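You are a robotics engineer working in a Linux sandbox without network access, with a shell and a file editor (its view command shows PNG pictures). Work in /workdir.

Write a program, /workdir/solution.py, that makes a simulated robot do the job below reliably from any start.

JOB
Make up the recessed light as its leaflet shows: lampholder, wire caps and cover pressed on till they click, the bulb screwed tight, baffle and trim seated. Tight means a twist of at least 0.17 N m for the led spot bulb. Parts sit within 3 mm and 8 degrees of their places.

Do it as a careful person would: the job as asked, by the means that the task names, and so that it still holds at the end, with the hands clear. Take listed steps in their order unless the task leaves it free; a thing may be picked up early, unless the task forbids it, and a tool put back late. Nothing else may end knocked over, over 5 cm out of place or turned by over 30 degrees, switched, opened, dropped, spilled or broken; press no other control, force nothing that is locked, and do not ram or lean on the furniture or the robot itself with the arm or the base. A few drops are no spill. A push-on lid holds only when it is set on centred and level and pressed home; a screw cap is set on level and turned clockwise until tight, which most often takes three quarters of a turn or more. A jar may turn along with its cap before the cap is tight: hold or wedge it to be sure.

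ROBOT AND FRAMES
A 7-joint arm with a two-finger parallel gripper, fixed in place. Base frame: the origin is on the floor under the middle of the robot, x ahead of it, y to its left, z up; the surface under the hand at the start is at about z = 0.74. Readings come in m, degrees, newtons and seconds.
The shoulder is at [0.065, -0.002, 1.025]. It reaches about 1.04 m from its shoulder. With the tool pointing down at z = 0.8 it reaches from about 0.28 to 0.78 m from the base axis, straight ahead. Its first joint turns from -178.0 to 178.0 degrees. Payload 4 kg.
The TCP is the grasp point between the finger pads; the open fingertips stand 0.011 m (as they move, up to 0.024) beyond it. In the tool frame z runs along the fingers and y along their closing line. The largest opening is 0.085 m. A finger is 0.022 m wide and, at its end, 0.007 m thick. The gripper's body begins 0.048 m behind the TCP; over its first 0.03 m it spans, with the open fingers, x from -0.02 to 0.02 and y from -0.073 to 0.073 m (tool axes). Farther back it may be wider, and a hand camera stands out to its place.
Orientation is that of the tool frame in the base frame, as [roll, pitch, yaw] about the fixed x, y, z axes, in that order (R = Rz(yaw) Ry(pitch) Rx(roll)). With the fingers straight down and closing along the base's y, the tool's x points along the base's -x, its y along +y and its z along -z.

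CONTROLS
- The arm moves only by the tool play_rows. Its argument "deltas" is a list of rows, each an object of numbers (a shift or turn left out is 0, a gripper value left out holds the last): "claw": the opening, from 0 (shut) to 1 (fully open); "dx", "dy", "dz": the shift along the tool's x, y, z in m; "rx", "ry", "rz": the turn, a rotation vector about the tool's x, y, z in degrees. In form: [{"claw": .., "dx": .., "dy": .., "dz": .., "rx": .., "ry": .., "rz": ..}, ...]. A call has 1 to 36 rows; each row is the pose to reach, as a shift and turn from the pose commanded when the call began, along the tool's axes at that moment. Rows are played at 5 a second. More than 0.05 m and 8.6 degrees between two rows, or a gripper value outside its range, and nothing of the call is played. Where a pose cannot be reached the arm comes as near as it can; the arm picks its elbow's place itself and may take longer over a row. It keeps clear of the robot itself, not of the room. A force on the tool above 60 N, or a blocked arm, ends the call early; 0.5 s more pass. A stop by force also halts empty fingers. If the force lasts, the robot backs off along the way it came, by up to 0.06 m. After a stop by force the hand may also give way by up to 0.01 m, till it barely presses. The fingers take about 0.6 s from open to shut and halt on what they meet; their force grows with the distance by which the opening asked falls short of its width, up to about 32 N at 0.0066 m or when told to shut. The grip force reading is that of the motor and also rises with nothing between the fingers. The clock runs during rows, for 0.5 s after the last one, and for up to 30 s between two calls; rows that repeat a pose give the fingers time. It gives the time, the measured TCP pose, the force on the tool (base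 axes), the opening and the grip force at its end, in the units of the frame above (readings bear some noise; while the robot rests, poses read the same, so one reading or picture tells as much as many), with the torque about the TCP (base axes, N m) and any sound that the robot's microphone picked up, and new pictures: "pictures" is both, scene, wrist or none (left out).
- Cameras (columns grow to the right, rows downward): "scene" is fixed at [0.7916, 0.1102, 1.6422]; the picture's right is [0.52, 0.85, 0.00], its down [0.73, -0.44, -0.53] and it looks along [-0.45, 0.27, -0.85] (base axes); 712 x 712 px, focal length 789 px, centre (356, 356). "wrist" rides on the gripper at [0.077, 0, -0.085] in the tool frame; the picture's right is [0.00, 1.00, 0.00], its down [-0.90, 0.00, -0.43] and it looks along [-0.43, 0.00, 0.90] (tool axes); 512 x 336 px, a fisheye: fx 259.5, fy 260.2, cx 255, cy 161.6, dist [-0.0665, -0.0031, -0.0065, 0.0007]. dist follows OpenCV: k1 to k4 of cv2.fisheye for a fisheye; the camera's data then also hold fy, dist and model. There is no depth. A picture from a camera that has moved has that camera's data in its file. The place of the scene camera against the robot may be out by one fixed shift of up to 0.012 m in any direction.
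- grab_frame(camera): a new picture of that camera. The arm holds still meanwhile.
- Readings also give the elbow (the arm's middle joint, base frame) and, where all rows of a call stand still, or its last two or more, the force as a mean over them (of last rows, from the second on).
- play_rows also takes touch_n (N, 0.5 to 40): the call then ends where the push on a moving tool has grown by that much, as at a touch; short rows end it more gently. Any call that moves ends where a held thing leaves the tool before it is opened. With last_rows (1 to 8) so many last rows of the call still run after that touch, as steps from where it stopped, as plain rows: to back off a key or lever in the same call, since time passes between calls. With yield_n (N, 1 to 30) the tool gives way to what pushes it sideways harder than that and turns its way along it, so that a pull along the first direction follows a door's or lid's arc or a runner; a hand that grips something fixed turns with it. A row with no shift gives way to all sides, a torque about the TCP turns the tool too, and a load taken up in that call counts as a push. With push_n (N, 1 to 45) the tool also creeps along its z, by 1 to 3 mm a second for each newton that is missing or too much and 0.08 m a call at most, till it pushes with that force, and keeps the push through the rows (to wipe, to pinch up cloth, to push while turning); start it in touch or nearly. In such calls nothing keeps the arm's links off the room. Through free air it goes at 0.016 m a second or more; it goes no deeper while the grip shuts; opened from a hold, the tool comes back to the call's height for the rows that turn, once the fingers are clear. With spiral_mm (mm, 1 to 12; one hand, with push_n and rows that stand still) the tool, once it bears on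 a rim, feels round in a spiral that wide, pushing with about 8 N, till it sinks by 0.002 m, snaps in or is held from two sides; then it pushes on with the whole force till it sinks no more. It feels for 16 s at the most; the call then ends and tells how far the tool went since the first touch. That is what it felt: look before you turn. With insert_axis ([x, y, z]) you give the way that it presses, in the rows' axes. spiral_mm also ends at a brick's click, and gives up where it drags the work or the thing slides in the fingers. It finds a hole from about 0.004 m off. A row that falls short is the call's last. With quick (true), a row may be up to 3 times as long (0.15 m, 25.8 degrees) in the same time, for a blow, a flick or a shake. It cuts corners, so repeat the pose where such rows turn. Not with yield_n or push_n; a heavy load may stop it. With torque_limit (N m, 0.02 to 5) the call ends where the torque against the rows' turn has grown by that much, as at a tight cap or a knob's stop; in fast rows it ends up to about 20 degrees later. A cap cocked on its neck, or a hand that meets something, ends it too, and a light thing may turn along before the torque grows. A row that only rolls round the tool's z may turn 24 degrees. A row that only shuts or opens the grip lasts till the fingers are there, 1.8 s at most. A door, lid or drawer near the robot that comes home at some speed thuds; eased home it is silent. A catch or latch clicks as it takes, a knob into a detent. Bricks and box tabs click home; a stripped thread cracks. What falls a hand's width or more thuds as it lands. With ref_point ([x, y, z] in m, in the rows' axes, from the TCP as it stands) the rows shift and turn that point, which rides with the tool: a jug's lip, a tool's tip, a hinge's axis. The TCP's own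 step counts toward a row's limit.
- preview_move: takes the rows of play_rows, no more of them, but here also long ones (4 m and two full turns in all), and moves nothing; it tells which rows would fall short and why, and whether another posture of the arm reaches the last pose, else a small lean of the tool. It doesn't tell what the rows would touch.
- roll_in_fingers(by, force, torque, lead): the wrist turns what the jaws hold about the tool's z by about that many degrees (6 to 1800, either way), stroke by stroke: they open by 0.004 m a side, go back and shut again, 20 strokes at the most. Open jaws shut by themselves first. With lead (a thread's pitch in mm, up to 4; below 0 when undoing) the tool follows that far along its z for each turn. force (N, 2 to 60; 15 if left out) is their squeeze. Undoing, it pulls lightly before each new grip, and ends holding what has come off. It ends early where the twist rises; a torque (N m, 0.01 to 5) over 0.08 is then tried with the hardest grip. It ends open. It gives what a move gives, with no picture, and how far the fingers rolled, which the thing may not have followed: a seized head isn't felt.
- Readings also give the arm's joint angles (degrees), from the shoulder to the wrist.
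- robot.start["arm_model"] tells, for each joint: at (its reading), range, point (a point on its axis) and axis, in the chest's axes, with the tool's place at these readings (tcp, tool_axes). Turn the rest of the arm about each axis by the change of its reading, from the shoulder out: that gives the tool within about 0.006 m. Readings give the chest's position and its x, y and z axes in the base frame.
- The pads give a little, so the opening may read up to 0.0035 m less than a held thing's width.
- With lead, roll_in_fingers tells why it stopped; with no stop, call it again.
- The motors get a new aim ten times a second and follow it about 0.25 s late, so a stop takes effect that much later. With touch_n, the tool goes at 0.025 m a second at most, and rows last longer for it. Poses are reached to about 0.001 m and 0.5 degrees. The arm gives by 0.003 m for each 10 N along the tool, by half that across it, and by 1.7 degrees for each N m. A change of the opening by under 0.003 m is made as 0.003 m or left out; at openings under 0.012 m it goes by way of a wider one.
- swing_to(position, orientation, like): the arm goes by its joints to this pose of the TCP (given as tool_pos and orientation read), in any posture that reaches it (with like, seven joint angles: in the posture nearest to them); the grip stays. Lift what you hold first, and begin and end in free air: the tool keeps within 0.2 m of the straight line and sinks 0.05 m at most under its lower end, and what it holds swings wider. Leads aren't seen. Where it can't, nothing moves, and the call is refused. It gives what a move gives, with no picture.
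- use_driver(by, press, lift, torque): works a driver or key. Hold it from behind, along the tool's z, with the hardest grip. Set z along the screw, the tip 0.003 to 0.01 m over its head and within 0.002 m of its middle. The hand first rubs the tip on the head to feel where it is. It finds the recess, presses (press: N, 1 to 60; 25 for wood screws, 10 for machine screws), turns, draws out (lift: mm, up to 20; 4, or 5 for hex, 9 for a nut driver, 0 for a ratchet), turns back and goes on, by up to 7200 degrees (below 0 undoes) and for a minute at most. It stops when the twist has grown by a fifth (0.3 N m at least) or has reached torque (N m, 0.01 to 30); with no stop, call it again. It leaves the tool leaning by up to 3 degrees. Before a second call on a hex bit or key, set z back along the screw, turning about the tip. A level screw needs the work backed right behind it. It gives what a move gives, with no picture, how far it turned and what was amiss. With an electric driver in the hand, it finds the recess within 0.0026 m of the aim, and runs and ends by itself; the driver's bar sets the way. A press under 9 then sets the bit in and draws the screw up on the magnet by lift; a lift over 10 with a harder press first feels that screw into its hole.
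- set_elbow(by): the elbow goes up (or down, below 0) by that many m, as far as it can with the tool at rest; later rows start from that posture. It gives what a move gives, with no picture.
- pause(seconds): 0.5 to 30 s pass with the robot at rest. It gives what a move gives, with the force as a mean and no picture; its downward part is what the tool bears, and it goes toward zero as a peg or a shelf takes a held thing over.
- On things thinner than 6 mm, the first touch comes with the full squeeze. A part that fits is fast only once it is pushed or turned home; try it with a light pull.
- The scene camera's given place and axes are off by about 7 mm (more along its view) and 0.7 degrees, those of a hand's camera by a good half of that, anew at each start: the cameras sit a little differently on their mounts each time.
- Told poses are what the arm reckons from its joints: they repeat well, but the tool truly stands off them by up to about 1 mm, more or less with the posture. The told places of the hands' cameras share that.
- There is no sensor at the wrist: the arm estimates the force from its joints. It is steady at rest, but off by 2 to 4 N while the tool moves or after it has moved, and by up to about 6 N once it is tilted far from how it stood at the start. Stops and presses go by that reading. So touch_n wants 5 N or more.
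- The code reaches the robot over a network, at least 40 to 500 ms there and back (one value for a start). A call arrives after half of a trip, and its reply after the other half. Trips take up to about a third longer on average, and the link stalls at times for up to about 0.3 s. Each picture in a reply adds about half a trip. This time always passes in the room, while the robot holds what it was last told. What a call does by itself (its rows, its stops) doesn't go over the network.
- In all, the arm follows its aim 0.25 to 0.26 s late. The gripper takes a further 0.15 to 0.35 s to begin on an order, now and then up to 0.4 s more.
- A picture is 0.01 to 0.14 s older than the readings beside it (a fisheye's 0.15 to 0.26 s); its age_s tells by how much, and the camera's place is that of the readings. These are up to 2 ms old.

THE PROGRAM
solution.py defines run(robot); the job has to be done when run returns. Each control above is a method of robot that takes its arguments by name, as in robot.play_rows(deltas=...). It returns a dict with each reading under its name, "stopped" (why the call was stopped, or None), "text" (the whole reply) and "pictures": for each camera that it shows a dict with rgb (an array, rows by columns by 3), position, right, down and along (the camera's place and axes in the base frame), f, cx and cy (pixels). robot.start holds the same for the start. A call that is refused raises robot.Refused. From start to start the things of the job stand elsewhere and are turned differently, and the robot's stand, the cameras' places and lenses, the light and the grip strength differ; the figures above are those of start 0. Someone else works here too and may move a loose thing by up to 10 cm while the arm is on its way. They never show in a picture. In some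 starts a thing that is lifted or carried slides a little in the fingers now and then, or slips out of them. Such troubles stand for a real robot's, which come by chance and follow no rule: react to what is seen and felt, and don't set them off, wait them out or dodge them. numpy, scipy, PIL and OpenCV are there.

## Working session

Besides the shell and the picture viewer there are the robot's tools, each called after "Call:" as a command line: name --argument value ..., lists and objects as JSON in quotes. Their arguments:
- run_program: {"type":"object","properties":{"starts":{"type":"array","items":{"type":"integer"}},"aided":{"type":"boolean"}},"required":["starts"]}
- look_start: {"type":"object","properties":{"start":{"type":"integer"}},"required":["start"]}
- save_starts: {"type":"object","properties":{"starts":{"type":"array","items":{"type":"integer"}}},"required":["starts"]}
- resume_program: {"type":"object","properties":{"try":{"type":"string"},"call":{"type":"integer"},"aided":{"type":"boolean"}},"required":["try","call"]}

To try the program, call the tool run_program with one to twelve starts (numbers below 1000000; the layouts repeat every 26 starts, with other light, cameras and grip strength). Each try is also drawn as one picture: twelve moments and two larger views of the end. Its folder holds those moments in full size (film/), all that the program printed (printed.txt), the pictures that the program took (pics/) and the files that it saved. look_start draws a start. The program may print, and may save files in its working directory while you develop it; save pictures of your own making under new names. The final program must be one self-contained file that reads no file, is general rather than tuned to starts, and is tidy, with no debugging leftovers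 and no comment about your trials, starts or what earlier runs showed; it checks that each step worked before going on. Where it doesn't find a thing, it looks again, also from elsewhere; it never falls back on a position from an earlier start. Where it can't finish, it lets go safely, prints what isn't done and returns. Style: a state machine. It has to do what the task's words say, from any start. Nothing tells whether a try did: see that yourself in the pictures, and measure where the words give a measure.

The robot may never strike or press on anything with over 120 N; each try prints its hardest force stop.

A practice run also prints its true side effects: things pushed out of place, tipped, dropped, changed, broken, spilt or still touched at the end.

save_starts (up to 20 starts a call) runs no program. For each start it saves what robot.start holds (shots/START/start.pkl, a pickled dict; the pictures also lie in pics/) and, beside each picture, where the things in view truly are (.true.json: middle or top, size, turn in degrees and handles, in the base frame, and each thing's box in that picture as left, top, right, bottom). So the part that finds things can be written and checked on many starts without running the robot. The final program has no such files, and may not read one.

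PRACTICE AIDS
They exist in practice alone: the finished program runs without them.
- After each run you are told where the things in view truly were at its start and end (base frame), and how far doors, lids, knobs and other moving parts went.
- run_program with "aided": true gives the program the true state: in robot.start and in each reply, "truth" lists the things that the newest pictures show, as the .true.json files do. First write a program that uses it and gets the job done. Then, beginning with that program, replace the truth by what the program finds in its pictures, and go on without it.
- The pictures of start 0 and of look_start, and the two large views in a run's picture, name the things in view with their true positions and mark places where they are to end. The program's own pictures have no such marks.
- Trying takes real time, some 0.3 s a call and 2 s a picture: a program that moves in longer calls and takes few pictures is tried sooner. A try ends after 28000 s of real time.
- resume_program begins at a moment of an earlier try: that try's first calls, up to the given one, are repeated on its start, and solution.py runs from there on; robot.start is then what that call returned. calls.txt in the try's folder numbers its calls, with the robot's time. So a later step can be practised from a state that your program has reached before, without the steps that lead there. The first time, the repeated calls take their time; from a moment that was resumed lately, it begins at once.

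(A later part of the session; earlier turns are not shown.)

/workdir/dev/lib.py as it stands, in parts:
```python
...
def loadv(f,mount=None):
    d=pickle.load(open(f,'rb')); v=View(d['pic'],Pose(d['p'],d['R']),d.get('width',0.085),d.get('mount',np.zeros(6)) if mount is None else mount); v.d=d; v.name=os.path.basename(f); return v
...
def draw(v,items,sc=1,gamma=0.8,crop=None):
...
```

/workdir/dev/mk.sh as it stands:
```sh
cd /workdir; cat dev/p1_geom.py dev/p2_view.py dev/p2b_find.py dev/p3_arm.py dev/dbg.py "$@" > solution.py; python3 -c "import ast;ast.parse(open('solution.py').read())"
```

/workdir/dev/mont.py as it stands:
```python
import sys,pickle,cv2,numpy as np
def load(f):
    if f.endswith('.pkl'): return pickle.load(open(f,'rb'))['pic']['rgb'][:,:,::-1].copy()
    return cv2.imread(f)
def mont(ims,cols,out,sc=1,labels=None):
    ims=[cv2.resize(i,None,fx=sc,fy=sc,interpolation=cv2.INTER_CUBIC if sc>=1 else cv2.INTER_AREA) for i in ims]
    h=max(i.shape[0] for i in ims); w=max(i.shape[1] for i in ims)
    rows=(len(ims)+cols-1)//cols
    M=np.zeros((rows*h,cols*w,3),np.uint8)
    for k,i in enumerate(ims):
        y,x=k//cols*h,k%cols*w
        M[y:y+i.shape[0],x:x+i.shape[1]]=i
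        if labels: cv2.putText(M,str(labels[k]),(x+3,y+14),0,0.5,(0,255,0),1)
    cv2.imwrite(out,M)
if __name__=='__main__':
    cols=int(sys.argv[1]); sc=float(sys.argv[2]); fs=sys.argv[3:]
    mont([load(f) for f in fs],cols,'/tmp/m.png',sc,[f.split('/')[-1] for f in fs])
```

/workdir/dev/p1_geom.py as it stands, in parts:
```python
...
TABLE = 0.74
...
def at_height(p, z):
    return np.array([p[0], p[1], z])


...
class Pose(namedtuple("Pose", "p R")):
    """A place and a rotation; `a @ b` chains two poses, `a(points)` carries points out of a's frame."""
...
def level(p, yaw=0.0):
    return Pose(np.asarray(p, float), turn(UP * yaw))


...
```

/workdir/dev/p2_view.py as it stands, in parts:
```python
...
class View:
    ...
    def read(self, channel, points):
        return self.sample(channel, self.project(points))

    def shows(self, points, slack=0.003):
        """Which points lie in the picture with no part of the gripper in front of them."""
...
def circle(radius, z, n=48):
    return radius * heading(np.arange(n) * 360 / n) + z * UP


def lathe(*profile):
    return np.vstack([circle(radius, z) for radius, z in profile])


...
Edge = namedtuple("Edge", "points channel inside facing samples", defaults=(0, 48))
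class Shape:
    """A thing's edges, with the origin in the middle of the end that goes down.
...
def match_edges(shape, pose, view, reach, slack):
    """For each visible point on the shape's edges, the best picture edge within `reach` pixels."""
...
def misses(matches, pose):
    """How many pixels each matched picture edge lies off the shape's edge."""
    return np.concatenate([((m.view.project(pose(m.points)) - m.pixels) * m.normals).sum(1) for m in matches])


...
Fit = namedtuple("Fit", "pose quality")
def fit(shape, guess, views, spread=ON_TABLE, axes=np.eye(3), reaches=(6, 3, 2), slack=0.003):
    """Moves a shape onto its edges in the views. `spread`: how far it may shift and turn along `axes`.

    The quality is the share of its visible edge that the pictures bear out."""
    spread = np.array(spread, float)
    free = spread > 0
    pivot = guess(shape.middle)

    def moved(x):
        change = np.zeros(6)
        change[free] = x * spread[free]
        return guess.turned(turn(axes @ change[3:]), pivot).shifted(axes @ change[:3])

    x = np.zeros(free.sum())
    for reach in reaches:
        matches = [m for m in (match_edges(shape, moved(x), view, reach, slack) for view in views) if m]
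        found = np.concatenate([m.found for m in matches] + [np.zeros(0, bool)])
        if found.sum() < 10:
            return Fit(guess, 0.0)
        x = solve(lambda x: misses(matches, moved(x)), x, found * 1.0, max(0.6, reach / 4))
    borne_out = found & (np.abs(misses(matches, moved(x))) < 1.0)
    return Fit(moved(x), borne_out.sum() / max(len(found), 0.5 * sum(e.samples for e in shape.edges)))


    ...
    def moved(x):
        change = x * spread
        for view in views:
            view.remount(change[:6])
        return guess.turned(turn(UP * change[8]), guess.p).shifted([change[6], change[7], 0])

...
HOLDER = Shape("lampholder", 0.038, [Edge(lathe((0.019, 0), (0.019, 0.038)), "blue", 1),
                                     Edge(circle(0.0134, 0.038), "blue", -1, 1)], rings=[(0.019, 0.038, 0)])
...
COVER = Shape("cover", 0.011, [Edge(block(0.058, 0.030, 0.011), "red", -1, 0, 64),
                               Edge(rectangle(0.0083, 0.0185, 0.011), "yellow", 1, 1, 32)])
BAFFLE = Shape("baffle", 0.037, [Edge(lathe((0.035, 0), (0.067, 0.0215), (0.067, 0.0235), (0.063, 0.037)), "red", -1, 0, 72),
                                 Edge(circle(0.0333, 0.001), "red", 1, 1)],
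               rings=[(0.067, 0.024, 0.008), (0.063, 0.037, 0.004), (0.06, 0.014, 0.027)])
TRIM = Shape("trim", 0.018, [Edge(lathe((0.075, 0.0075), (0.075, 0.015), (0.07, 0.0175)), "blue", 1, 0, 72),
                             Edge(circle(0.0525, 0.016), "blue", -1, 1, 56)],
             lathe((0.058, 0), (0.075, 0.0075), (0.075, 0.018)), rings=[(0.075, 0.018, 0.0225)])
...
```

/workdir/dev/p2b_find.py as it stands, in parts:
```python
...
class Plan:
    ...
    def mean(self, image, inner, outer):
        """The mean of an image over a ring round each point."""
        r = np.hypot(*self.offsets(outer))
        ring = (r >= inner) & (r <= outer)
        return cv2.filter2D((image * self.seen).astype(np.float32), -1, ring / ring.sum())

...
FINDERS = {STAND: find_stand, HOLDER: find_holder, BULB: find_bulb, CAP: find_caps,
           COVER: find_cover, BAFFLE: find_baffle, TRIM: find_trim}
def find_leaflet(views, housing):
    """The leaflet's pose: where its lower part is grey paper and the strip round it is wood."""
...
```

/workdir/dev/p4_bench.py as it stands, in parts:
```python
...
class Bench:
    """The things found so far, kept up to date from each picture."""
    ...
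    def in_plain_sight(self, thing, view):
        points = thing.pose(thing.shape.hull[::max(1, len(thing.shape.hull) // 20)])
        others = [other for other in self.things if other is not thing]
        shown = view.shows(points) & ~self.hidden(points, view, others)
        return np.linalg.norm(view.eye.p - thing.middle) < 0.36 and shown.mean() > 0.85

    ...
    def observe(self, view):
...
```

```bash
cd /workdir; cat dev/p4_bench.py; cat dev/ev2.py; cat dev/lib.py
```

```text
# ---------------------------------------------------------------- what is where

class Thing:
    """A thing on the bench. `view` is the picture that its pose was taken from."""

    def __init__(self, shape, pose, quality=1.0, view=None):
        self.shape, self.pose, self.quality, self.view = shape, pose, quality, view
        self.fixed = shape in (HOUSING, LEAFLET)

    @property
    def middle(self):
        return self.pose(self.shape.middle)

    @property
    def range(self):
        return np.linalg.norm(self.view.eye.p - self.middle) if self.view else 0.3


class Bench:
    """The things found so far, kept up to date from each picture."""

    def __init__(self, housing, leaflet):
        self.housing, self.leaflet = housing, leaflet
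        self.things = [Thing(HOUSING, housing), Thing(LEAFLET, leaflet)]
        self.table_marks = [leaflet([x, 0, 0]) for x in (-0.2, 0.2)]

    def solids(self, without=None):
        return [solid for thing in self.things if thing is not without for solid in solids_of(thing.shape, thing.pose)]

    def loose(self, shape):
        return [thing for thing in self.things if thing.shape is shape and not thing.fixed]

    def left(self, shape):
        return shape.count - sum(thing.shape is shape and thing.fixed for thing in self.things)

    def forget(self, thing):
        self.things = [other for other in self.things if other is not thing]

    def hidden(self, points, view, things):
        """Which points lie inside or behind one of the things."""
        rays = points + np.arange(0, 0.2, 0.003)[:, None, None] * unit(view.eye.p - points)
        gaps = [solid.gap(rays) for thing in things for solid in solids_of(thing.shape, thing.pose)]
        return (np.min(gaps, axis=(0, 1)) < 0) if gaps else np.zeros(len(points), bool)

    def in_plain_sight(self, thing, view):
        points = thing.pose(thing.shape.hull[::max(1, len(thing.shape.hull) // 20)])
        others = [other for other in self.things if other is not thing]
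        shown = view.shows(points) & ~self.hidden(points, view, others)
        return np.linalg.norm(view.eye.p - thing.middle) < 0.36 and shown.mean() > 0.85

    def enter(self, new):
        """Takes in a sighting, unless it is off the bench or a part of something seen better."""
        x, y, _ = self.housing.inverse()(new.middle)
        if new.quality < 0.6 or not (-0.42 < x < 0.52 and -0.32 < y < 0.34):
            return
        for old in self.loose(new.shape):
            apart = np.linalg.norm(old.middle - new.middle)
            if apart < new.shape.radius + 0.007:
                better = new.quality - 0.8 * new.range > old.quality - 0.8 * old.range - 0.03
                if better or (apart > 0.006 and new.range < 0.3 and new.quality > 0.85):
                    old.pose, old.quality, old.view = new.pose, new.quality, new.view
                return
        rivals = [thing for thing in self.things if thing.fixed or thing.shape is STAND or new.quality < 0.8]
        if not self.hidden(new.pose([UP * new.shape.height * 0.6]), new.view, rivals)[0]:
            self.things.append(new)

    def observe(self, view):
        for shape, finder in FINDERS.items():
            if self.left(shape):
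                for found in sorted(finder(view), key=lambda found: -found.quality):
                    self.enter(Thing(shape, found.pose, found.quality, view))
        for thing in list(self.things):
            if not thing.fixed and thing.view is not view and self.in_plain_sight(thing, view):
                there = fit(thing.shape, thing.pose, [view])
                if there.quality < 0.55 or (thing.shape is CAP and not cap_coloured(view, there.pose)):
                    self.forget(thing)
        for shape in FINDERS:
            ranked = sorted(self.loose(shape), key=lambda thing: -thing.quality - 0.1 * (thing.view is view))
            for thing in ranked[self.left(shape):]:
                if thing.quality < 0.8 or not self.left(shape):
                    self.forget(thing)

    def mark_table(self):
        """Notes that there is table under everything now known."""
        self.table_marks += [thing.middle for thing in self.things if thing.quality > 0.8 and thing.shape is not LEAFLET]

    def free_spots(self, thing, near, foot):
        """Places well inside the table and the arm's reach with room round them, the handiest first."""
        marks = cv2.convexHull(np.array(self.table_marks)[:, :2].astype(np.float32))
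        x, y = np.meshgrid(np.arange(-0.3, 0.4, 0.015), np.arange(-0.2, 0.2, 0.015))
        spots = self.housing(np.column_stack([x.ravel(), y.ravel(), 0 * x.ravel()]))
        inside = np.array([cv2.pointPolygonTest(marks, tuple(spot[:2]), True) for spot in spots])
        room = np.min([solid._replace(wall=0).gap(spots) for solid in self.solids(thing)], axis=0) - thing.shape.radius
        reach = np.linalg.norm((spots - foot)[:, :2], axis=1)
        cost = (100 * np.linalg.norm((spots - near)[:, :2], axis=1) + 1000 * np.maximum(0.06 - room, 0)
                + 500 * np.maximum(np.abs(reach - 0.51) - 0.11, 0) + 1000 * np.maximum(0.025 - inside, 0))
        chosen = []
        for k in np.argsort(cost):
            if room[k] > 0.012 and inside[k] > 0 and all(np.linalg.norm(spots[k] - s) > 0.04 for s, _ in chosen):
                chosen.append((spots[k], cost[k]))
            if len(chosen) == 6:
                break
        return chosen


# ---------------------------------------------------------------- choosing grasps

# How the fingers take a part: the tool's pose in the part's frame, and the opening that they shut to.
# A hold that isn't `final` serves only to move the part to a better place on the table.
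Hold = namedtuple("Hold", "tool width cost final")


def hold(point, depth, width, slant, cost, final=True):
    """The fingertips `depth` beyond a point of the part, slanted from its axis about their closing line."""
    R = tool_down(0, slant)
    return Hold(Pose(np.array(point) - R[:, 2] * (fingertip(width) - depth), R), width, cost, final)


def slants(least, most, step=15):
    return sorted({sign * slant for slant in range(least, most + 1, step) for sign in (1, -1)})


END_TO_END = np.array([[0, 0, 1.0], [1, 0, 0], [0, 1, 0]])
HOLDS = {
    HOLDER: [hold((0, 0, 0.026), 0.007, 0.038, s, 0.3 * abs(s), abs(s) <= 15) for s in slants(0, 105)]
    + [hold((0, 0, 0.012), 0.007, 0.038, s, 30, False) for s in slants(120, 165)],
    BULB: [hold((0, 0, 0.0555), 0.012, 0.050, s, 0.3 * abs(abs(s) - 34) + 20 * (s > 0), abs(s) < 80)
           for s in slants(14, 104, 10)]
    + [hold((0, 0, 0.012), 0.006, 0.026, s, 40, False) for s in slants(60, 135)],
    CAP: [hold((0, 0, 0.0115), 0.004, 0.014, s, 0.3 * abs(s), abs(s) <= 15) for s in slants(0, 15)]
    + [hold((0, 0, 0.0115), 0.004, 0.014, s, 0.5 * abs(abs(s) - 45) + 4 * (s > 0), False)
       for s in slants(31, 59, 7) + slants(75, 90)]
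    + [hold((0, 0, 0.0075), 0.004, 0.014, s, 25, False) for s in slants(105, 135)]
    + [Hold(Pose(np.array([0.005 - fingertip(0.019), y, 0.0095]), END_TO_END), 0.019, 30 + 1000 * abs(y), False)
       for y in (0, -0.006, 0.006)],
    COVER: [hold((x, 0, 0.0), 0.0, 0.060, s, 0.4 * abs(s) + 500 * abs(x))
            for s in slants(0, 40, 10) for x in (0, -0.015, 0.015, -0.03, 0.03)],
    BAFFLE: [hold((0, y, 0.019 + 0.00012 * abs(s)), 0.0, 0.008, s, abs(s)) for s in slants(0, 15) for y in (-0.063, 0.063)],
    TRIM: [hold((0, y, 0.002), 0.0, 0.0225, s, 0.4 * abs(s)) for s in slants(0, 36, 12) for y in (-0.0638, 0.0638)],
}
HOVER = 0.045

# `grip` is the part's pose in the tool frame; `play` is how far each finger opens off it.
Grasp = namedtuple("Grasp", "tool grip hold play cost")
Move = namedtuple("Move", "grasp place play final cost")


class Planner:
    """Chooses how to take a part and where to put it, within the arm's reach and the room round the hand."""

    def __init__(self, arm, bench):
        self.arm, self.bench = arm, bench
        self.failed = []

    def strain(self, tools, width, plays, solids):
        """The cost of working at each tool pose (inf where it can't be done), and the fingers' play there."""
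        cost, play = np.full(len(tools), np.inf), np.zeros(len(tools))
        if not tools:
            return cost, play
        (low, posture), (high, above) = (self.arm.ease([tool.shifted(UP * k) for tool in tools]) for k in (0, HOVER))
        margin = np.minimum(low, high)
        able = np.nonzero((margin > 7) & (np.abs(posture - above).max(1) < 45))[0]
        wrist = hand(width)[hand(width)[:, 2] < -0.03]
        able = able[clearance(wrist, [tools[k] for k in able], [TABLE_TOP]) > 0.006]
        shut = clearance(hand(width), [tools[k] for k in able], solids, 0.01)
        able, shut = able[shut > 0.0005], shut[shut > 0.0005]
        for each in plays:
            gap = clearance(hand(width + 2 * each), [tools[k] for k in able], solids, 0.01)
            tight = 3000 * (0.01 - gap) + 2500 * (plays[0] - each) + 15000 * np.maximum(0.004 - gap, 0)
            better = (gap > 0.0015) & (tight < cost[able])
            cost[able[better]], play[able[better]] = tight[better], each
            able = able[gap < 0.01]
        cost += 2 * np.maximum(20 - margin, 0) + np.maximum(np.abs(posture[:, 0]) - 75, 0) + 6 * (posture[:, 5] < 0)
        for k in np.nonzero(np.isfinite(cost))[0]:
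            cost[k] += sum(40 for distance, angle in map(tools[k].apart, self.failed) if distance < 0.03 and angle < 25)
        return cost, play

    def grasps(self, shape, pose, solids, final_only=False):
        """For each hold that can be had on a part, the best way to get it."""
        floor = pose(shape.hull)[:, 2].min()
        spins = [pose @ level([0, 0, 0], spin) for spin in range(0, 360, 180 if shape is COVER else 15)]
        options = []
        for each in HOLDS[shape]:
            for spun in spins if each.final or not final_only else ():
                tool = spun @ each.tool
                if tool.axis[2] < -0.46 and abs(tool.R[2, 1]) < (0.14 if shape is CAP else 0.52):
                    up = unit(UP - tool.R[2, 1] * tool.R[:, 1])
                    tips = tool(hand(each.width)[hand(each.width)[:, 2] > 0])
                    options.append((each, spun, tool.shifted(up * max(0, floor + 0.0013 - tips[:, 2].min()) / up[2])))
        best = {}
        for width in {each.width for each, _, _ in options}:
            alike = [option for option in options if option[0].width == width]
            costs, plays = self.strain([tool for _, _, tool in alike], width, (0.008, 0.005, 0.0025), solids)
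            for (each, spun, tool), cost, play in zip(alike, costs, plays):
                cost += each.cost + 25 * abs(tool.R[2, 1])
                if np.isfinite(cost) and (id(each) not in best or cost < best[id(each)].cost):
                    best[id(each)] = Grasp(tool, tool.inverse() @ spun, each, play, cost)
        return sorted(best.values(), key=lambda grasp: grasp.cost)

    def placings(self, grasp, places, solids, final):
        """The moves that bring a grasped part to one of the places, the best first."""
        places = [place for place in places if (place @ grasp.grip.inverse()).axis[2] < (-0.25 if final else -0.46)]
        costs, plays = self.strain([place @ grasp.grip.inverse() for place in places], grasp.hold.width,
                                   (0.005, 0.002), solids)
        return [Move(grasp, places[k], plays[k], final, grasp.cost + costs[k])
                for k in np.argsort(costs) if np.isfinite(costs[k])]

    def homes(self, shape, home):
        return [home @ level([0, 0, 0], spin) for spin in range(0, 360, 180 if shape is COVER else 15)]

    def straight_home(self, shape, grasps, home, solids):
        best = None
        for grasp in grasps:
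            if grasp.hold.final and (best is None or grasp.cost < best.cost - 3):
                for move in self.placings(grasp, self.homes(shape, home), solids, True)[:1]:
                    best = move if best is None or move.cost < best.cost else best
        return best

    def rests(self, shape, spot, upright):
        """The ways in which a part can rest at a spot."""
        if upright:
            return [level(spot, yaw) for yaw in range(0, 360, 20)] if shape is not BULB else []
        if shape not in (HOLDER, BULB, CAP):
            return []
        return [lying(shape, spot, yaw, 16 * (shape is BULB)) @ level([0, 0, 0], spin)
                for yaw in range(0, 360, 20) for spin in (0, 180)]

    def plan(self, thing, pose, home, detours):
        """The best move home, else to a resting place from which at most `detours` - 1 more are needed."""
        shape, solids = thing.shape, self.bench.solids(thing)
        grasps = self.grasps(shape, pose, solids, not detours)
        direct = self.straight_home(shape, grasps, home, solids)
        if not detours or not grasps or (direct and direct.cost < 45):
            return direct
        options = [direct] if direct else []
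        spots = self.bench.free_spots(thing, pose.p, self.arm.kin.foot)
        for upright in (True, False):
            moves = []
            for grasp in grasps[:8]:
                for spot, cost in spots[:4]:
                    moves += [move._replace(cost=move.cost + cost)
                              for move in self.placings(grasp, self.rests(shape, spot, upright), solids, False)[:2]]
                    if moves and min(move.cost for move in moves) < grasp.cost + cost + 5:
                        break
            for move in sorted(moves, key=lambda move: move.cost)[:3]:
                if options and move.cost + 25 > min(option.cost for option in options):
                    break
                then = self.plan(thing, move.place, home, detours - 1)
                if then:
                    options.append(move._replace(cost=move.cost + 25 + then.cost))
        return min(options, key=lambda move: move.cost, default=None)
import sys; sys.path.insert(0,'/workdir/dev')
from lib import *
from multiprocessing import Pool
cv2.setNumThreads(1)
D=pickle.load(open('/workdir/dev/D.pkl','rb'))
KEY={'lampholder':'lampholder','bulb':'bulb','wire cap':'cap','cover':'cover','baffle':'baffle','trim':'ring','stand':'xx'}
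def report(B,d):
    s=''
    for sh in FINDERS:
        T=[np.array(t['centre']) for t in d['truth'] if KEY[sh.name] in t['name']]
        L=B.loose(sh)
        if sh is STAND: T=[B.housing([0.315,-0.13,0.01])]
        for t in T:
            if not any(np.linalg.norm((x.middle-t)[:2])<0.008 for x in L): s+=f' MISS {sh.name}'
        for x in L:
            if not any(np.linalg.norm((x.middle-t)[:2])<0.008 for t in T): s+=f' GHOST {sh.name} {x.quality:.2f} {B.housing.inverse()(x.middle)[:2].round(2)}'
    return s
def one(i):
    d=D[i]; H=Pose(*d['H'])
    V=[loadv(f,d['mount']) for f in sorted(glob.glob(d['dir']+'/v*.pkl'))]
    L=find_leaflet(V[:3],H); B=Bench(H,L)
    t=[t for t in d['truth'] if 'leaflet' in t['name']][0]
    s=f"{i} leaf {(L.inverse()(t['centre'])*1000).round()} {wrap(t['yaw']-bearing(L.R[:,0])):.0f}"
    for v in V[:7]: B.observe(v)
    B.mark_table()
    s+=' | 7:'+report(B,d)
    for v in V[7:]: B.observe(v)
    s+=' | all:'+report(B,d)
    ev=[]
    for x in B.loose(CAP):
        t=min([t for t in d['truth'] if 'cap' in t['name']],key=lambda t:np.linalg.norm(x.middle-t['centre']))
        if x.pose.axis@heading(t['yaw'])<0: x.pose=x.pose.turned(turn(UP*180),x.middle)
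        ev.append(round(100*cap_sense(x.view,x.pose)))
    s+=f' sense {ev}'
    return s,(i,[(x.shape.name,x.pose.p,x.pose.R) for x in B.things],B.table_marks)
if __name__=='__main__':
    R=Pool(2).map(one,list(D))
    for s,_ in R: print(s)
    pickle.dump([r[1] for r in R],open('/workdir/dev/W.pkl','wb'))
import pickle,glob,sys,os,time
_D=os.path.dirname(os.path.abspath(__file__))
for _f in ('p1_geom.py','p2_view.py','p2b_find.py','p3_arm.py','p4_bench.py'): exec(compile(open(f'{_D}/{_f}').read(),f'{_D}/{_f}','exec'))
from mont import mont
np.set_printoptions(precision=4,suppress=True,linewidth=160)
def loadv(f,mount=None):
    d=pickle.load(open(f,'rb')); v=View(d['pic'],Pose(d['p'],d['R']),d.get('width',0.085),d.get('mount',np.zeros(6)) if mount is None else mount); v.d=d; v.name=os.path.basename(f); return v
def startv(i):
    s=pickle.load(open(f'/workdir/shots/{i}/start.pkl','rb'))
    return View(s['pictures']['wrist'],Pose(np.array(s['tool_pos']),Rotation.from_euler('xyz',s['orientation'],degrees=True).as_matrix()),0.085,np.zeros(6))
def bgr(v,gamma=1): return (255*(np.clip(v.rgb,0,255)/255)**gamma).astype(np.uint8)[:,:,::-1].copy()
def draw(v,items,sc=1,gamma=0.8,crop=None):
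    im=cv2.resize(bgr(v,gamma),None,fx=sc,fy=sc,interpolation=cv2.INTER_CUBIC)
    for it in items:
        sh,pose=it[:2]; col=it[3] if len(it)>3 else (0,255,0)
        for e in sh.edges:
            o=outline(e,pose.inverse()(v.eye.p))
            if o is None: continue
            for p,s in zip(v.project(pose(o[0])),v.shows(pose(o[0]),0)):
                q=((p+.5)*sc-.5).round().astype(int); cv2.rectangle(im,tuple(q),tuple(q+(sc>1.5)),col if s else (0,0,255),-1)
        if len(it)>2 and it[2]: cv2.putText(im,it[2],tuple((v.project(pose.p)*sc).astype(int)),0,0.45,(255,0,0),1)
    if crop is not None:
        c=(v.project(crop[0])*sc).astype(int); h=crop[1]
        im=cv2.getRectSubPix(im,(2*h,2*h),(float(c[0]),float(c[1])))
    return im

def LOG(*a): pass
def NOTE(*a): pass
class FakeRobot:
    def __init__(s,i): s.start=pickle.load(open(f'/workdir/shots/{i}/start.pkl','rb'))
```

```bash
cd /workdir; cat dev/x1.py; cat dev/xlib.py; ls; ls runs 2>/dev/null | tail -5; ls tries 2>/dev/null | tail
```

```text
def run(robot):
    a=Arm(robot)
    c=robot.start['pictures']['scene']
    hit=c['position']+c['along']*(TABLE-c['position'][2])/c['along'][2]
    az=bearing(hit-a.kin.foot)
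    offs=[-39,-13,13] 
    if bearing(a.pose.p-a.kin.foot)>az-13: offs=offs[::-1]
    a.go(Pose(at_height(a.pose.p,max(a.pose.p[2],1.09)),a.pose.R))
    V=[]
    for o in offs:
        a.swing(viewpoint(a.kin.foot+0.5*heading(az+o)+TABLE*UP,0.46,az+o,CAMERA_LEAN,0)); V.append(a.look('survey'))
    H=max((f for v in V for f in find_housing(v)),key=lambda f:f.quality).pose
    L=find_leaflet(V,H)
    a.solids=solids_of(HOUSING,H)+solids_of(LEAFLET,L)
    side=bearing(H.p-a.kin.foot)
    for off,tgt,d in ((-135,[0.05,0,0.07],0.23),(-45,[0.10,0,0.06],0.19),(45,[0.02,0,0.08],0.2),(135,[0.06,0,0.06],0.23)):
        vp=a.pick_viewpoint(H(tgt),d,[side+off+k for k in (-20,0,20)])
        if vp is None: print('no housing view',off); continue
        a.travel(vp); V.append(a.look('housing'))
    f,a.mount=fit_with_mount(HOUSING,H,V)
    NOTE('H',f.pose.p,bearing(f.pose.R[:,0]),f.quality,a.mount)
    T=[t for t in robot.start['truth'] if 'leaflet' not in t['name']]
    a.solids.append(Solid(level([0,0,0]),2,2,0,TABLE+0.05))
    for t in sorted(T,key=lambda t:bearing(np.array(t['centre'])-a.kin.foot)):
        vp=a.pick_viewpoint(np.array(t['centre']),0.2) or a.pick_viewpoint(np.array(t['centre']),0.26)
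        if vp is None: print('no view',t['name']); continue
        a.travel(vp); a.look(t['name'].split()[-1])

_D = _pk.load(open('/workdir/dev/D.pkl', 'rb'))
def setup(robot, i):
    a = Arm(robot); d = _D[i]
    H = Pose(*d['H']); a.mount = d['mount']
    a.solids = solids_of(HOUSING, H) + solids_of(LEAFLET, H @ level([0, 0.2, 0]))
    T = {}
    for t in d['truth']: T.setdefault(t['name'].split()[-1], []).append(t)
    return a, H, T
def say(a, tag=''):
    keep = [l for l in a.reply["text"].split("\n") if not l.startswith(("chest", "elbow", "joint", "orient"))]
    print(tag, ' | '.join(keep).replace('tool_pos','p').replace('grip_',''))
def truth_of(a, name):
    r = a.robot.grab_frame(camera='wrist'); SAVE(name, r, a)
    out = [t for t in r['truth'] if name in t['name']]
    print('   truth', [(t['centre'], t['tilt'], t['yaw']) for t in out])
    return out
dev
pics
runs
shots
solution.py
start0
015_start0
016_start0
017_start0
018_start0
019_start0
```

View /workdir/start0/pics/000_scene.png

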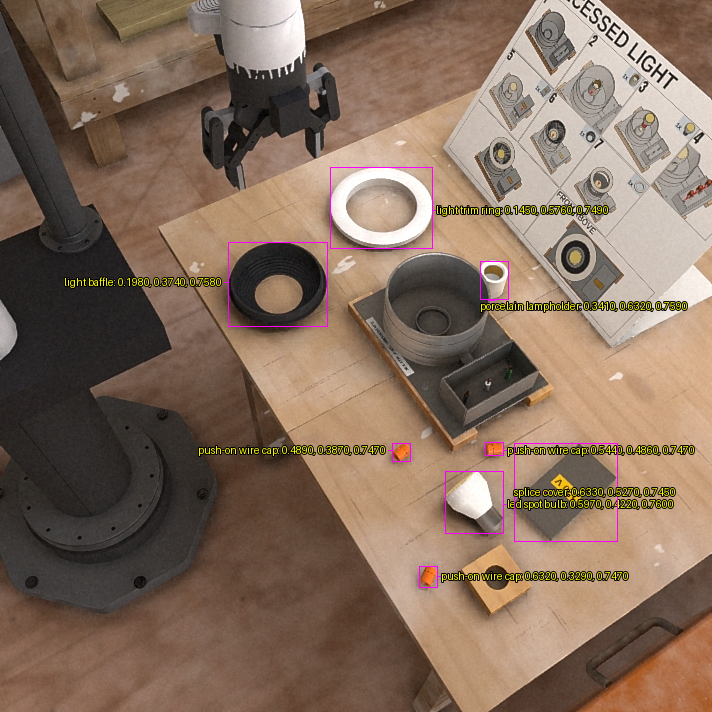

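```bash
cd /workdir; cat > /tmp/e.py <<'E'
import sys; sys.path.insert(0,'/workdir/dev')
from lib import *
from multiprocessing import Pool
cv2.setNumThreads(1)
D=pickle.load(open('/workdir/dev/D.pkl','rb'))
def one(i):
    d=D[i]; H=Pose(*d['H'])
    V=[loadv(f,d['mount']) for f in sorted(glob.glob(d['dir']+'/v*.pkl'))]
    L=find_leaflet(V[:3],H); B=Bench(H,L); out=[]
    fo=B.forget
    def forget(t):
        q=fit(t.shape,t.pose,[cur]).quality
        if t.quality>0.7: out.append(f'{i} {cur.name} forget {t.shape.name} q{t.quality:.2f} from {t.view.name} refit {q:.2f} plain {B.in_plain_sight(t,cur)} rng {np.linalg.norm(cur.eye.p-t.middle):.2f}')
        fo(t)
    B.forget=forget
    for v in V:
        cur=v; B.observe(v)
    return out
for o in Pool(2).map(one,list(D)):
    for s in o: print(s)
E
time python3 /tmp/e.py
```

```text
0 v014_baffle.pkl forget trim q0.97 from v006_housing.pkl refit 0.10 plain True rng 0.29
1 v014_ring.pkl forget trim q1.00 from v003_survey.pkl refit 0.40 plain True rng 0.21
2 v014_ring.pkl forget trim q0.94 from v007_housing.pkl refit 0.51 plain True rng 0.20
3 v014_ring.pkl forget trim q0.90 from v003_survey.pkl refit 0.50 plain True rng 0.20
5 v014_ring.pkl forget trim q0.93 from v001_survey.pkl refit 0.34 plain True rng 0.21
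6 v013_ring.pkl forget trim q0.88 from v003_survey.pkl refit 0.18 plain True rng 0.19
7 v005_housing.pkl forget wire cap q1.00 from v002_survey.pkl refit 0.48 plain True rng 0.34
7 v007_housing.pkl forget wire cap q0.88 from v006_housing.pkl refit 0.48 plain True rng 0.33
7 v014_ring.pkl forget trim q0.93 from v007_housing.pkl refit 0.40 plain True rng 0.21
8 v008_lampholder.pkl forget wire cap q0.92 from v007_housing.pkl refit 1.00 plain True rng 0.32
8 v014_ring.pkl forget trim q0.87 from v004_housing.pkl refit 0.41 plain True rng 0.21
9 v014_ring.pkl forget trim q0.91 from v007_housing.pkl refit 0.45 plain True rng 0.20
10 v015_ring.pkl forget trim q0.94 from v014_baffle.pkl refit 0.44 plain True rng 0.20
11 v014_ring.pkl forget trim q0.91 from v013_cap.pkl refit 0.48 plain True rng 0.20
12 v014_ring.pkl forget trim q1.00 from v003_survey.pkl refit 0.33 plain True rng 0.20
13 v008_cap.pkl forget wire cap q1.00 from v003_survey.pkl refit 1.00 plain True rng 0.31
13 v013_lampholder.pkl forget lampholder q0.80 from v012_bulb.pkl refit 0.43 plain True rng 0.20
14 v014_ring.pkl forget trim q0.93 from v013_lampholder.pkl refit 0.35 plain True rng 0.21
15 v014_ring.pkl forget trim q0.82 from v006_housing.pkl refit 0.26 plain True rng 0.21
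17 v011_lampholder.pkl forget lampholder q0.91 from v005_housing.pkl refit 0.42 plain True rng 0.21
17 v014_ring.pkl forget trim q1.00 from v003_survey.pkl refit 0.52 plain True rng 0.21
18 v014_ring.pkl forget trim q0.84 from v003_survey.pkl refit 0.41 plain True rng 0.20
19 v014_baffle.pkl forget trim q0.88 from v004_housing.pkl refit 0.41 plain True rng 0.27
22 v014_ring.pkl forget trim q0.81 from v001_survey.pkl refit 0.24 plain True rng 0.19
23 v013_ring.pkl forget trim q0.96 from v007_housing.pkl refit 0.37 plain True rng 0.20
24 v015_ring.pkl forget trim q0.86 from v014_baffle.pkl refit 0.48 plain True rng 0.21
25 v004_housing.pkl forget wire cap q1.00 from v002_survey.pkl refit 1.00 plain True rng 0.36
25 v006_housing.pkl forget wire cap q1.00 from v005_housing.pkl refit 1.00 plain True rng 0.35
25 v009_cap.pkl forget wire cap q1.00 from v007_housing.pkl refit 1.00 plain True rng 0.29
25 v012_cap.pkl forget wire cap q1.00 from v010_cap.pkl refit 1.00 plain True rng 0.34
25 v014_ring.pkl forget trim q0.94 from v007_housing.pkl refit 0.34 plain True rng 0.21
real	1m24.954s
user	2m41.419s
sys	0m2.467s
```

```bash
cd /workdir; cat > /tmp/e.py <<'E'
import sys; sys.path.insert(0,'/workdir/dev')
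from lib import *
D=pickle.load(open('/workdir/dev/D.pkl','rb'))
ims=[]
for i,n,sh,key in [(1,'v014_ring',TRIM,'ring'),(6,'v013_ring',TRIM,'ring'),(15,'v014_ring',TRIM,'ring'),(0,'v014_baffle',TRIM,'ring'),(17,'v011_lampholder',HOLDER,'lampholder'),(13,'v013_lampholder',HOLDER,'lampholder')]:
    d=D[i]; v=loadv(f"{d['dir']}/{n}.pkl",d['mount'])
    t=[t for t in d['truth'] if key in t['name']][0]
    p=level(at_height(t['centre'],TABLE))
    f=fit(sh,p,[v]); print(i,f.quality,f.pose.p-p.p,v.table,[round(x.quality,2) for x in FINDERS[sh](v)])
    ims.append(draw(v,[(sh,p)]))
cv2.imwrite('/tmp/m.png',np.vstack([np.hstack(ims[:3]),np.hstack(ims[3:])]))
E
python3 /tmp/e.py
```

```text
1 0.4117647058823529 [ 0.0013 -0.0002  0.    ] [192. 161. 128.] [np.float64(0.19)]
6 0.19047619047619047 [-0.0008 -0.0002  0.    ] [187. 165. 140.] [np.float64(0.03)]
15 0.31666666666666665 [ 0.0004 -0.0005  0.    ] [191. 168. 145.] [np.float64(0.28)]
0 0.6015625 [-0.0003  0.0017  0.    ] [171. 142. 117.] [np.float64(0.11)]
17 0.625 [ 0.0002 -0.      0.    ] [231. 202. 169.] [np.float64(0.74), np.float64(0.18)]
13 0.7708333333333334 [-0.0005 -0.0001  0.    ] [198. 163. 131.] [np.float64(0.0)]
```

View /tmp/m.png

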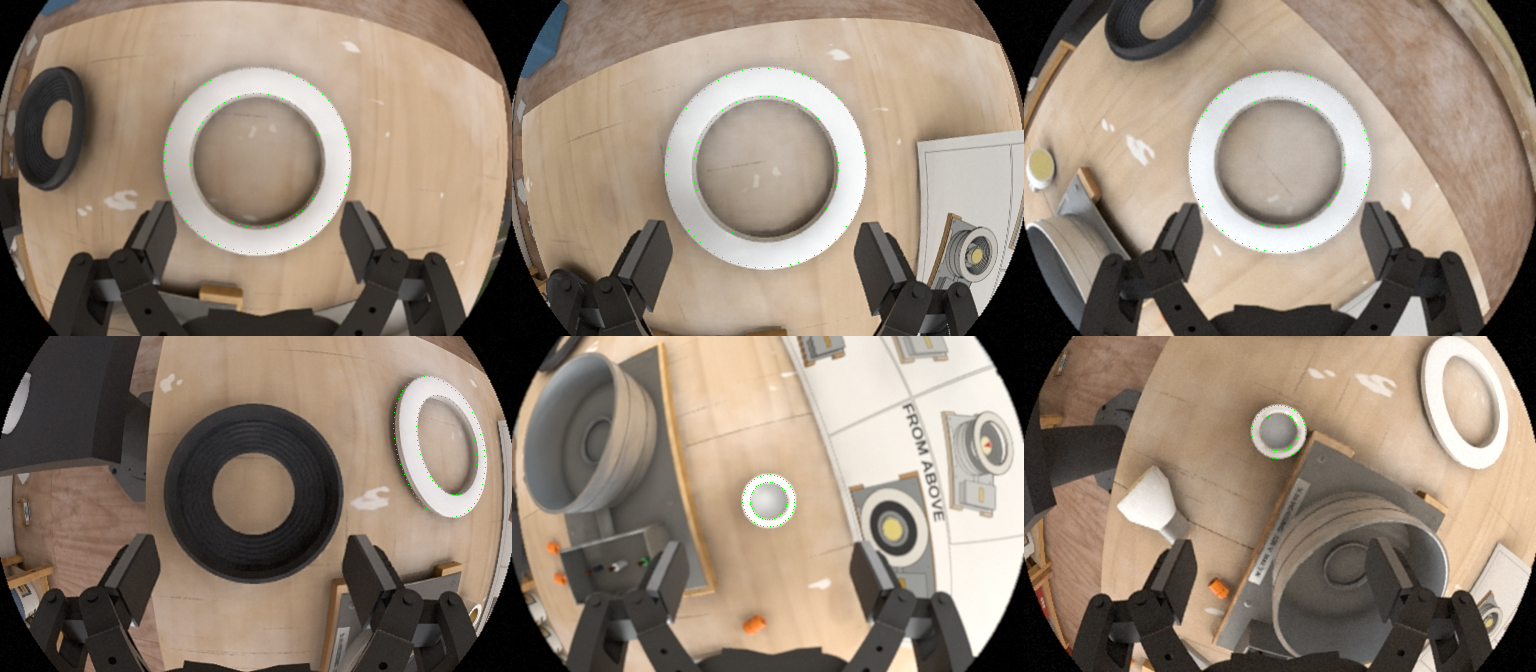

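```bash
cd /workdir; cat > /tmp/e.py <<'E'
import sys; sys.path.insert(0,'/workdir/dev')
from lib import *
D=pickle.load(open('/workdir/dev/D.pkl','rb'))
for sh,key in ((TRIM,'ring'),(HOLDER,'lampholder'),(BAFFLE,'baffle'),(COVER,'cover')):
  rows=[]
  for i in D:
    d=D[i]; t=[t for t in d['truth'] if key in t['name']][0]
    r=[]
    for f in sorted(glob.glob(f"{d['dir']}/v*{key}.pkl"))+sorted(glob.glob(f"{d['dir']}/v*survey.pkl")):
        v=loadv(f,d['mount']); p=level(at_height(t['centre'],TABLE),t['yaw']+(90 if sh is COVER and t['size'][0]<t['size'][1] else 0))
        if v.shows(p(sh.hull)).mean()<0.9: continue
        ft=fit(sh,p,[v]); x=[np.linalg.norm(v.eye.p-p.p),ft.quality]
        for e in sh.edges:
            m=match_edges(Shape('',0,[e]),ft.pose,v,4,0.003)
            x+= [np.median(misses([m],ft.pose)[m.found])*x[0]/0.26, m.found.mean()]
        rows.append(x)
  rows=np.array(rows); near=rows[:,0]<0.3
  print(sh.name,'near',np.nanmedian(rows[near],0),np.nanstd(rows[near],0),'\n   far',np.nanmedian(rows[~near],0))
ims=[]
for i,n,sh,key,h in [(1,'v014_ring',TRIM,'ring',100),(6,'v013_ring',TRIM,'ring',100),(17,'v011_lampholder',HOLDER,'lampholder',40),(13,'v013_lampholder',HOLDER,'lampholder',40)]:
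    d=D[i]; v=loadv(f"{d['dir']}/{n}.pkl",d['mount'])
    t=[t for t in d['truth'] if key in t['name']][0]
    p=level(at_height(t['centre'],TABLE)); p=fit(sh,p,[v]).pose
    sc=4 if h==100 else 10
    ims.append(draw(v,[(sh,p)],sc,1,(p(sh.middle),400)))
cv2.imwrite('/tmp/m.png',np.vstack([np.hstack(ims[:2]),np.hstack(ims[2:])]))
E
python3 /tmp/e.py
```

```text
trim near [ 0.2097  0.3821 -1.0674  1.     -0.4477  1.    ] [0.0069 0.2213 0.2101 0.     0.3965 0.    ] 
   far [ 0.5918  0.875  -0.1812  1.      0.3281  1.    ]
lampholder near [ 0.2202  0.9792 -0.3969  1.     -0.0371  1.    ] [0.0066 0.3371 0.1206 0.     0.0828 0.0057] 
   far [ 0.5076  0.9167 -0.1872  1.      0.5514  1.    ]
baffle near [0.2194 1.     0.113  1.     0.028  1.    ] [0.0067 0.0079 0.1765 0.     0.1079 0.    ] 
   far [ 0.4919  1.      0.5615  1.     -0.0883  1.    ]
cover near [ 0.2061  0.9896 -0.0267  1.      0.3219  1.    ] [0.0069 0.0305 0.0921 0.0352 0.087  0.    ] 
   far [ 0.5482  0.9896  0.154   1.     -0.2223  1.    ]
```

View /tmp/m.png

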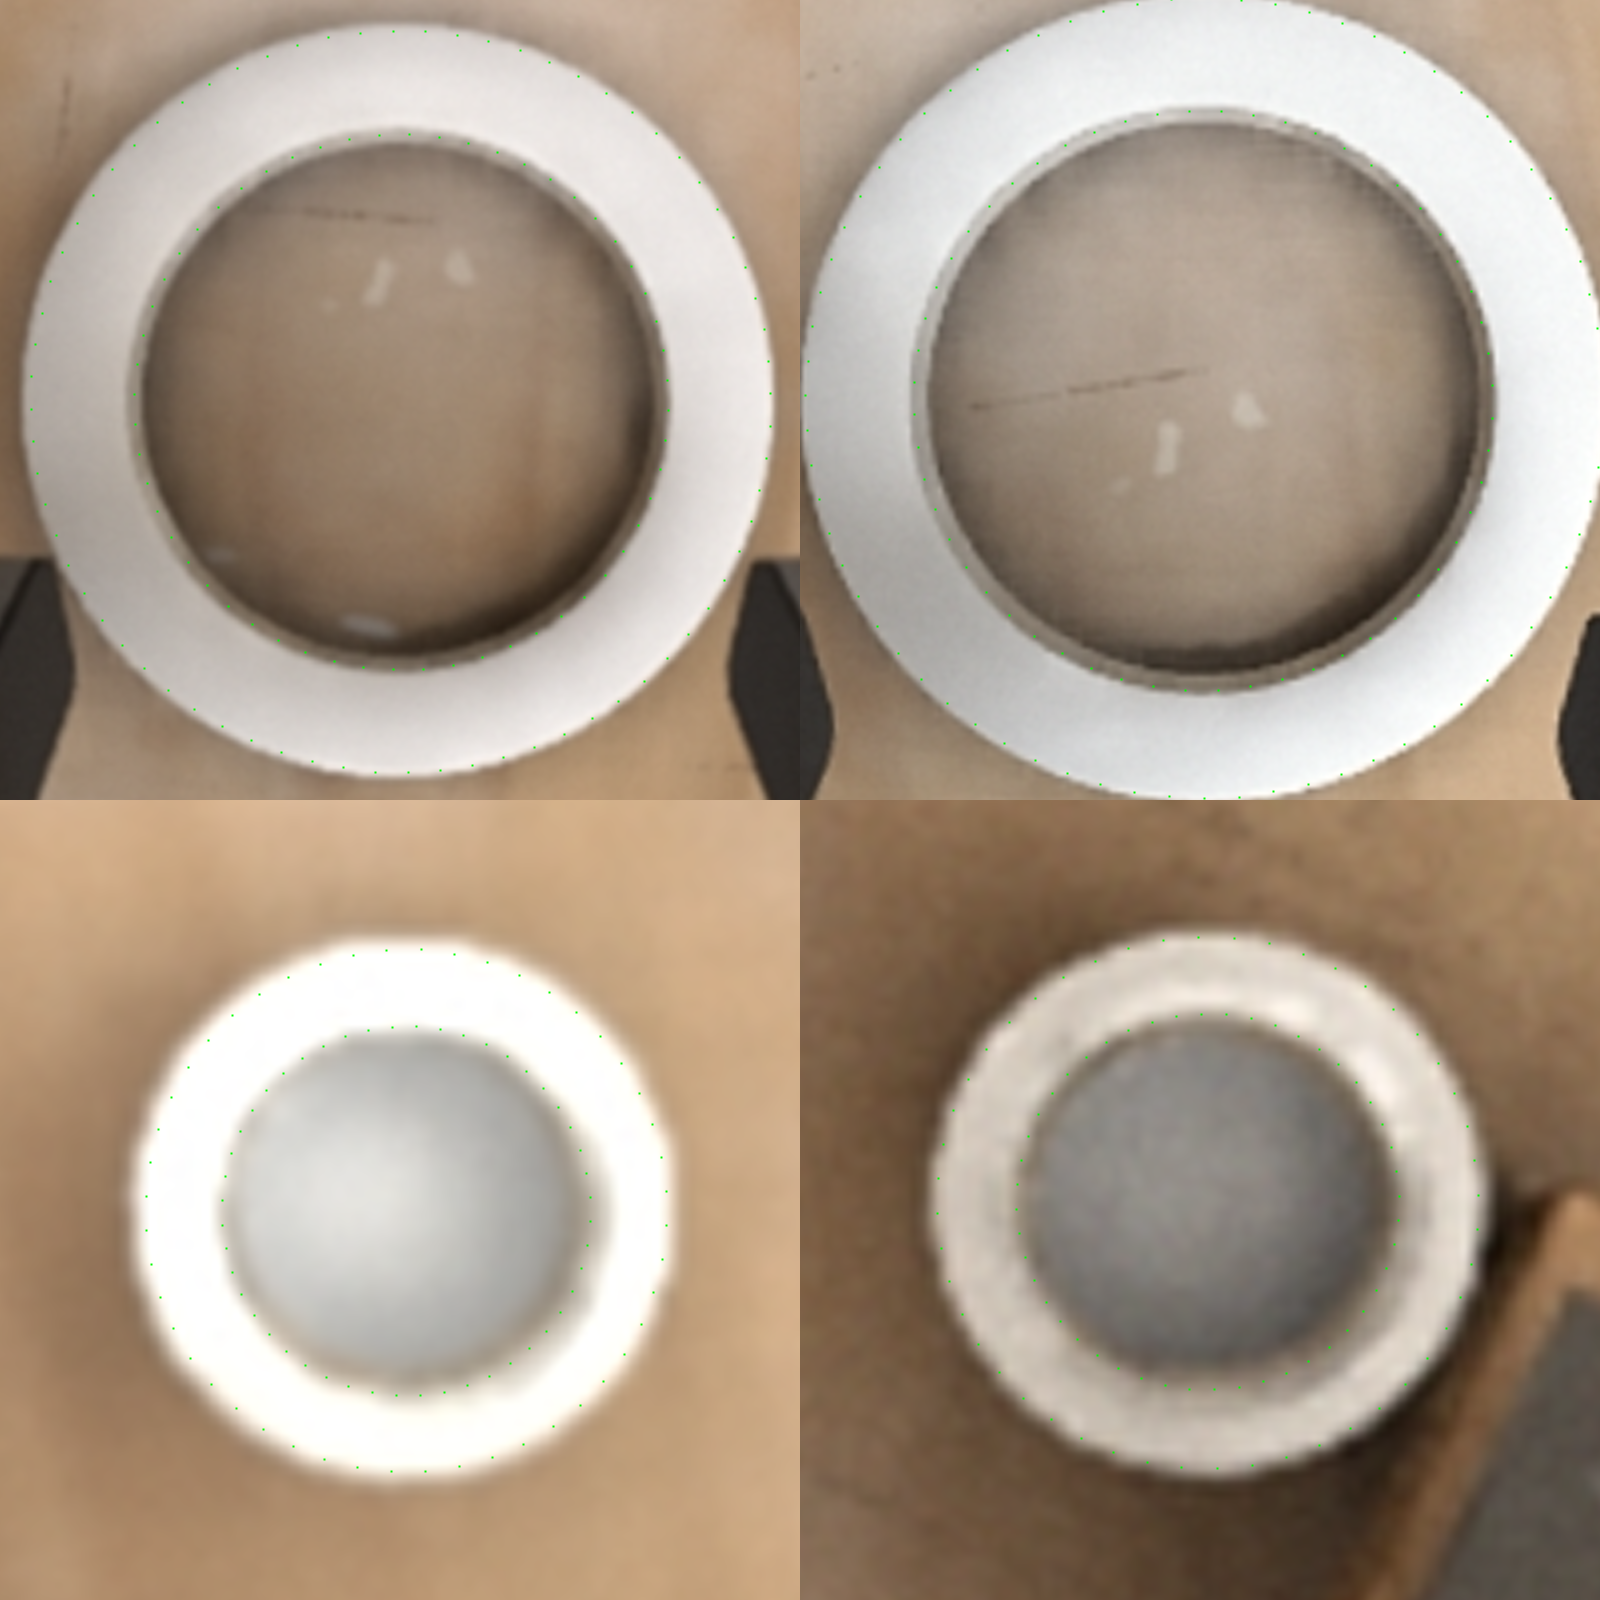

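```bash
cd /workdir; python3 - <<'E'
import re
s=open('dev/p2_view.py').read()
s=s.replace("""    spread = np.array(spread, float)
    free = spread > 0
""","""    spread = np.array(spread, float)
    if shape.rings:
        spread[3:] *= np.abs(guess.axis @ axes) < 0.9
    free = spread > 0
""")
s=s.replace("""    borne_out = found & (np.abs(misses(matches, moved(x))) < 1.0)
    return Fit(moved(x), borne_out""","""    tolerance = 0.8 + 0.1 / np.linalg.norm(views[0].eye.p - pivot)
    borne_out = found & (np.abs(misses(matches, moved(x))) < tolerance)
    return Fit(moved(x), borne_out""")
open('dev/p2_view.py','w').write(s)
E
cat > /tmp/e.py <<'E'
import sys; sys.path.insert(0,'/workdir/dev')
from lib import *
from scipy.optimize import least_squares
D=pickle.load(open('/workdir/dev/D.pkl','rb'))
obs=[]
for i in list(D)[::2]:
    d=D[i]; t=[t for t in d['truth'] if 'ring' in t['name']][0]
    for f in sorted(glob.glob(f"{d['dir']}/v*.pkl")):
        v=loadv(f,d['mount']); p=level(at_height(t['centre'],TABLE))
        if v.shows(p(TRIM.hull)).mean()<0.9 or np.linalg.norm(v.eye.p-p.p)>0.4: continue
        obs.append((v,p))
print(len(obs))
for outer,inner in [(((0.075,0.0075),(0.075,0.015),(0.07,0.0175)),(0.0525,0.016)),(((0.075,0.0075),(0.075,0.018)),(0.0523,0.018)),(((0.075,0.0075),(0.075,0.017)),(0.0523,0.0175)),(((0.0755,0.0075),(0.0755,0.016)),(0.0525,0.0175)),(((0.0755,0.011),(0.0755,0.016)),(0.0525,0.017)),(((0.076,0.011),(0.076,0.014),(0.07,0.017)),(0.0525,0.018)),(((0.076,0.008),(0.076,0.014),(0.07,0.017)),(0.0522,0.018))]:
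    S=Shape('trim',0.018,[Edge(lathe(*outer),'blue',1,0,72),Edge(circle(*inner),'blue',-1,1,56)],TRIM.hull,TRIM.rings)
    F=[fit(S,p,[v]) for v,p in obs]
    q=np.array([f.quality for f in F]); e=np.array([np.linalg.norm(f.pose.p-p.p) for f,(v,p) in zip(F,obs)])
    print(outer,inner,q.mean().round(3),q.min().round(2),e.mean().round(4))
E
python3 /tmp/e.py
```

```text
21
((0.075, 0.0075), (0.075, 0.015), (0.07, 0.0175)) (0.0525, 0.016) 0.684 0.48 0.0019
((0.075, 0.0075), (0.075, 0.018)) (0.0523, 0.018) 0.915 0.77 0.0011
((0.075, 0.0075), (0.075, 0.017)) (0.0523, 0.0175) 0.904 0.75 0.0012
((0.0755, 0.0075), (0.0755, 0.016)) (0.0525, 0.0175) 0.916 0.78 0.0013
((0.0755, 0.011), (0.0755, 0.016)) (0.0525, 0.017) 0.9 0.72 0.0013
((0.076, 0.011), (0.076, 0.014), (0.07, 0.017)) (0.0525, 0.018) 0.881 0.6 0.0014
((0.076, 0.008), (0.076, 0.014), (0.07, 0.017)) (0.0522, 0.018) 0.813 0.61 0.0015
```

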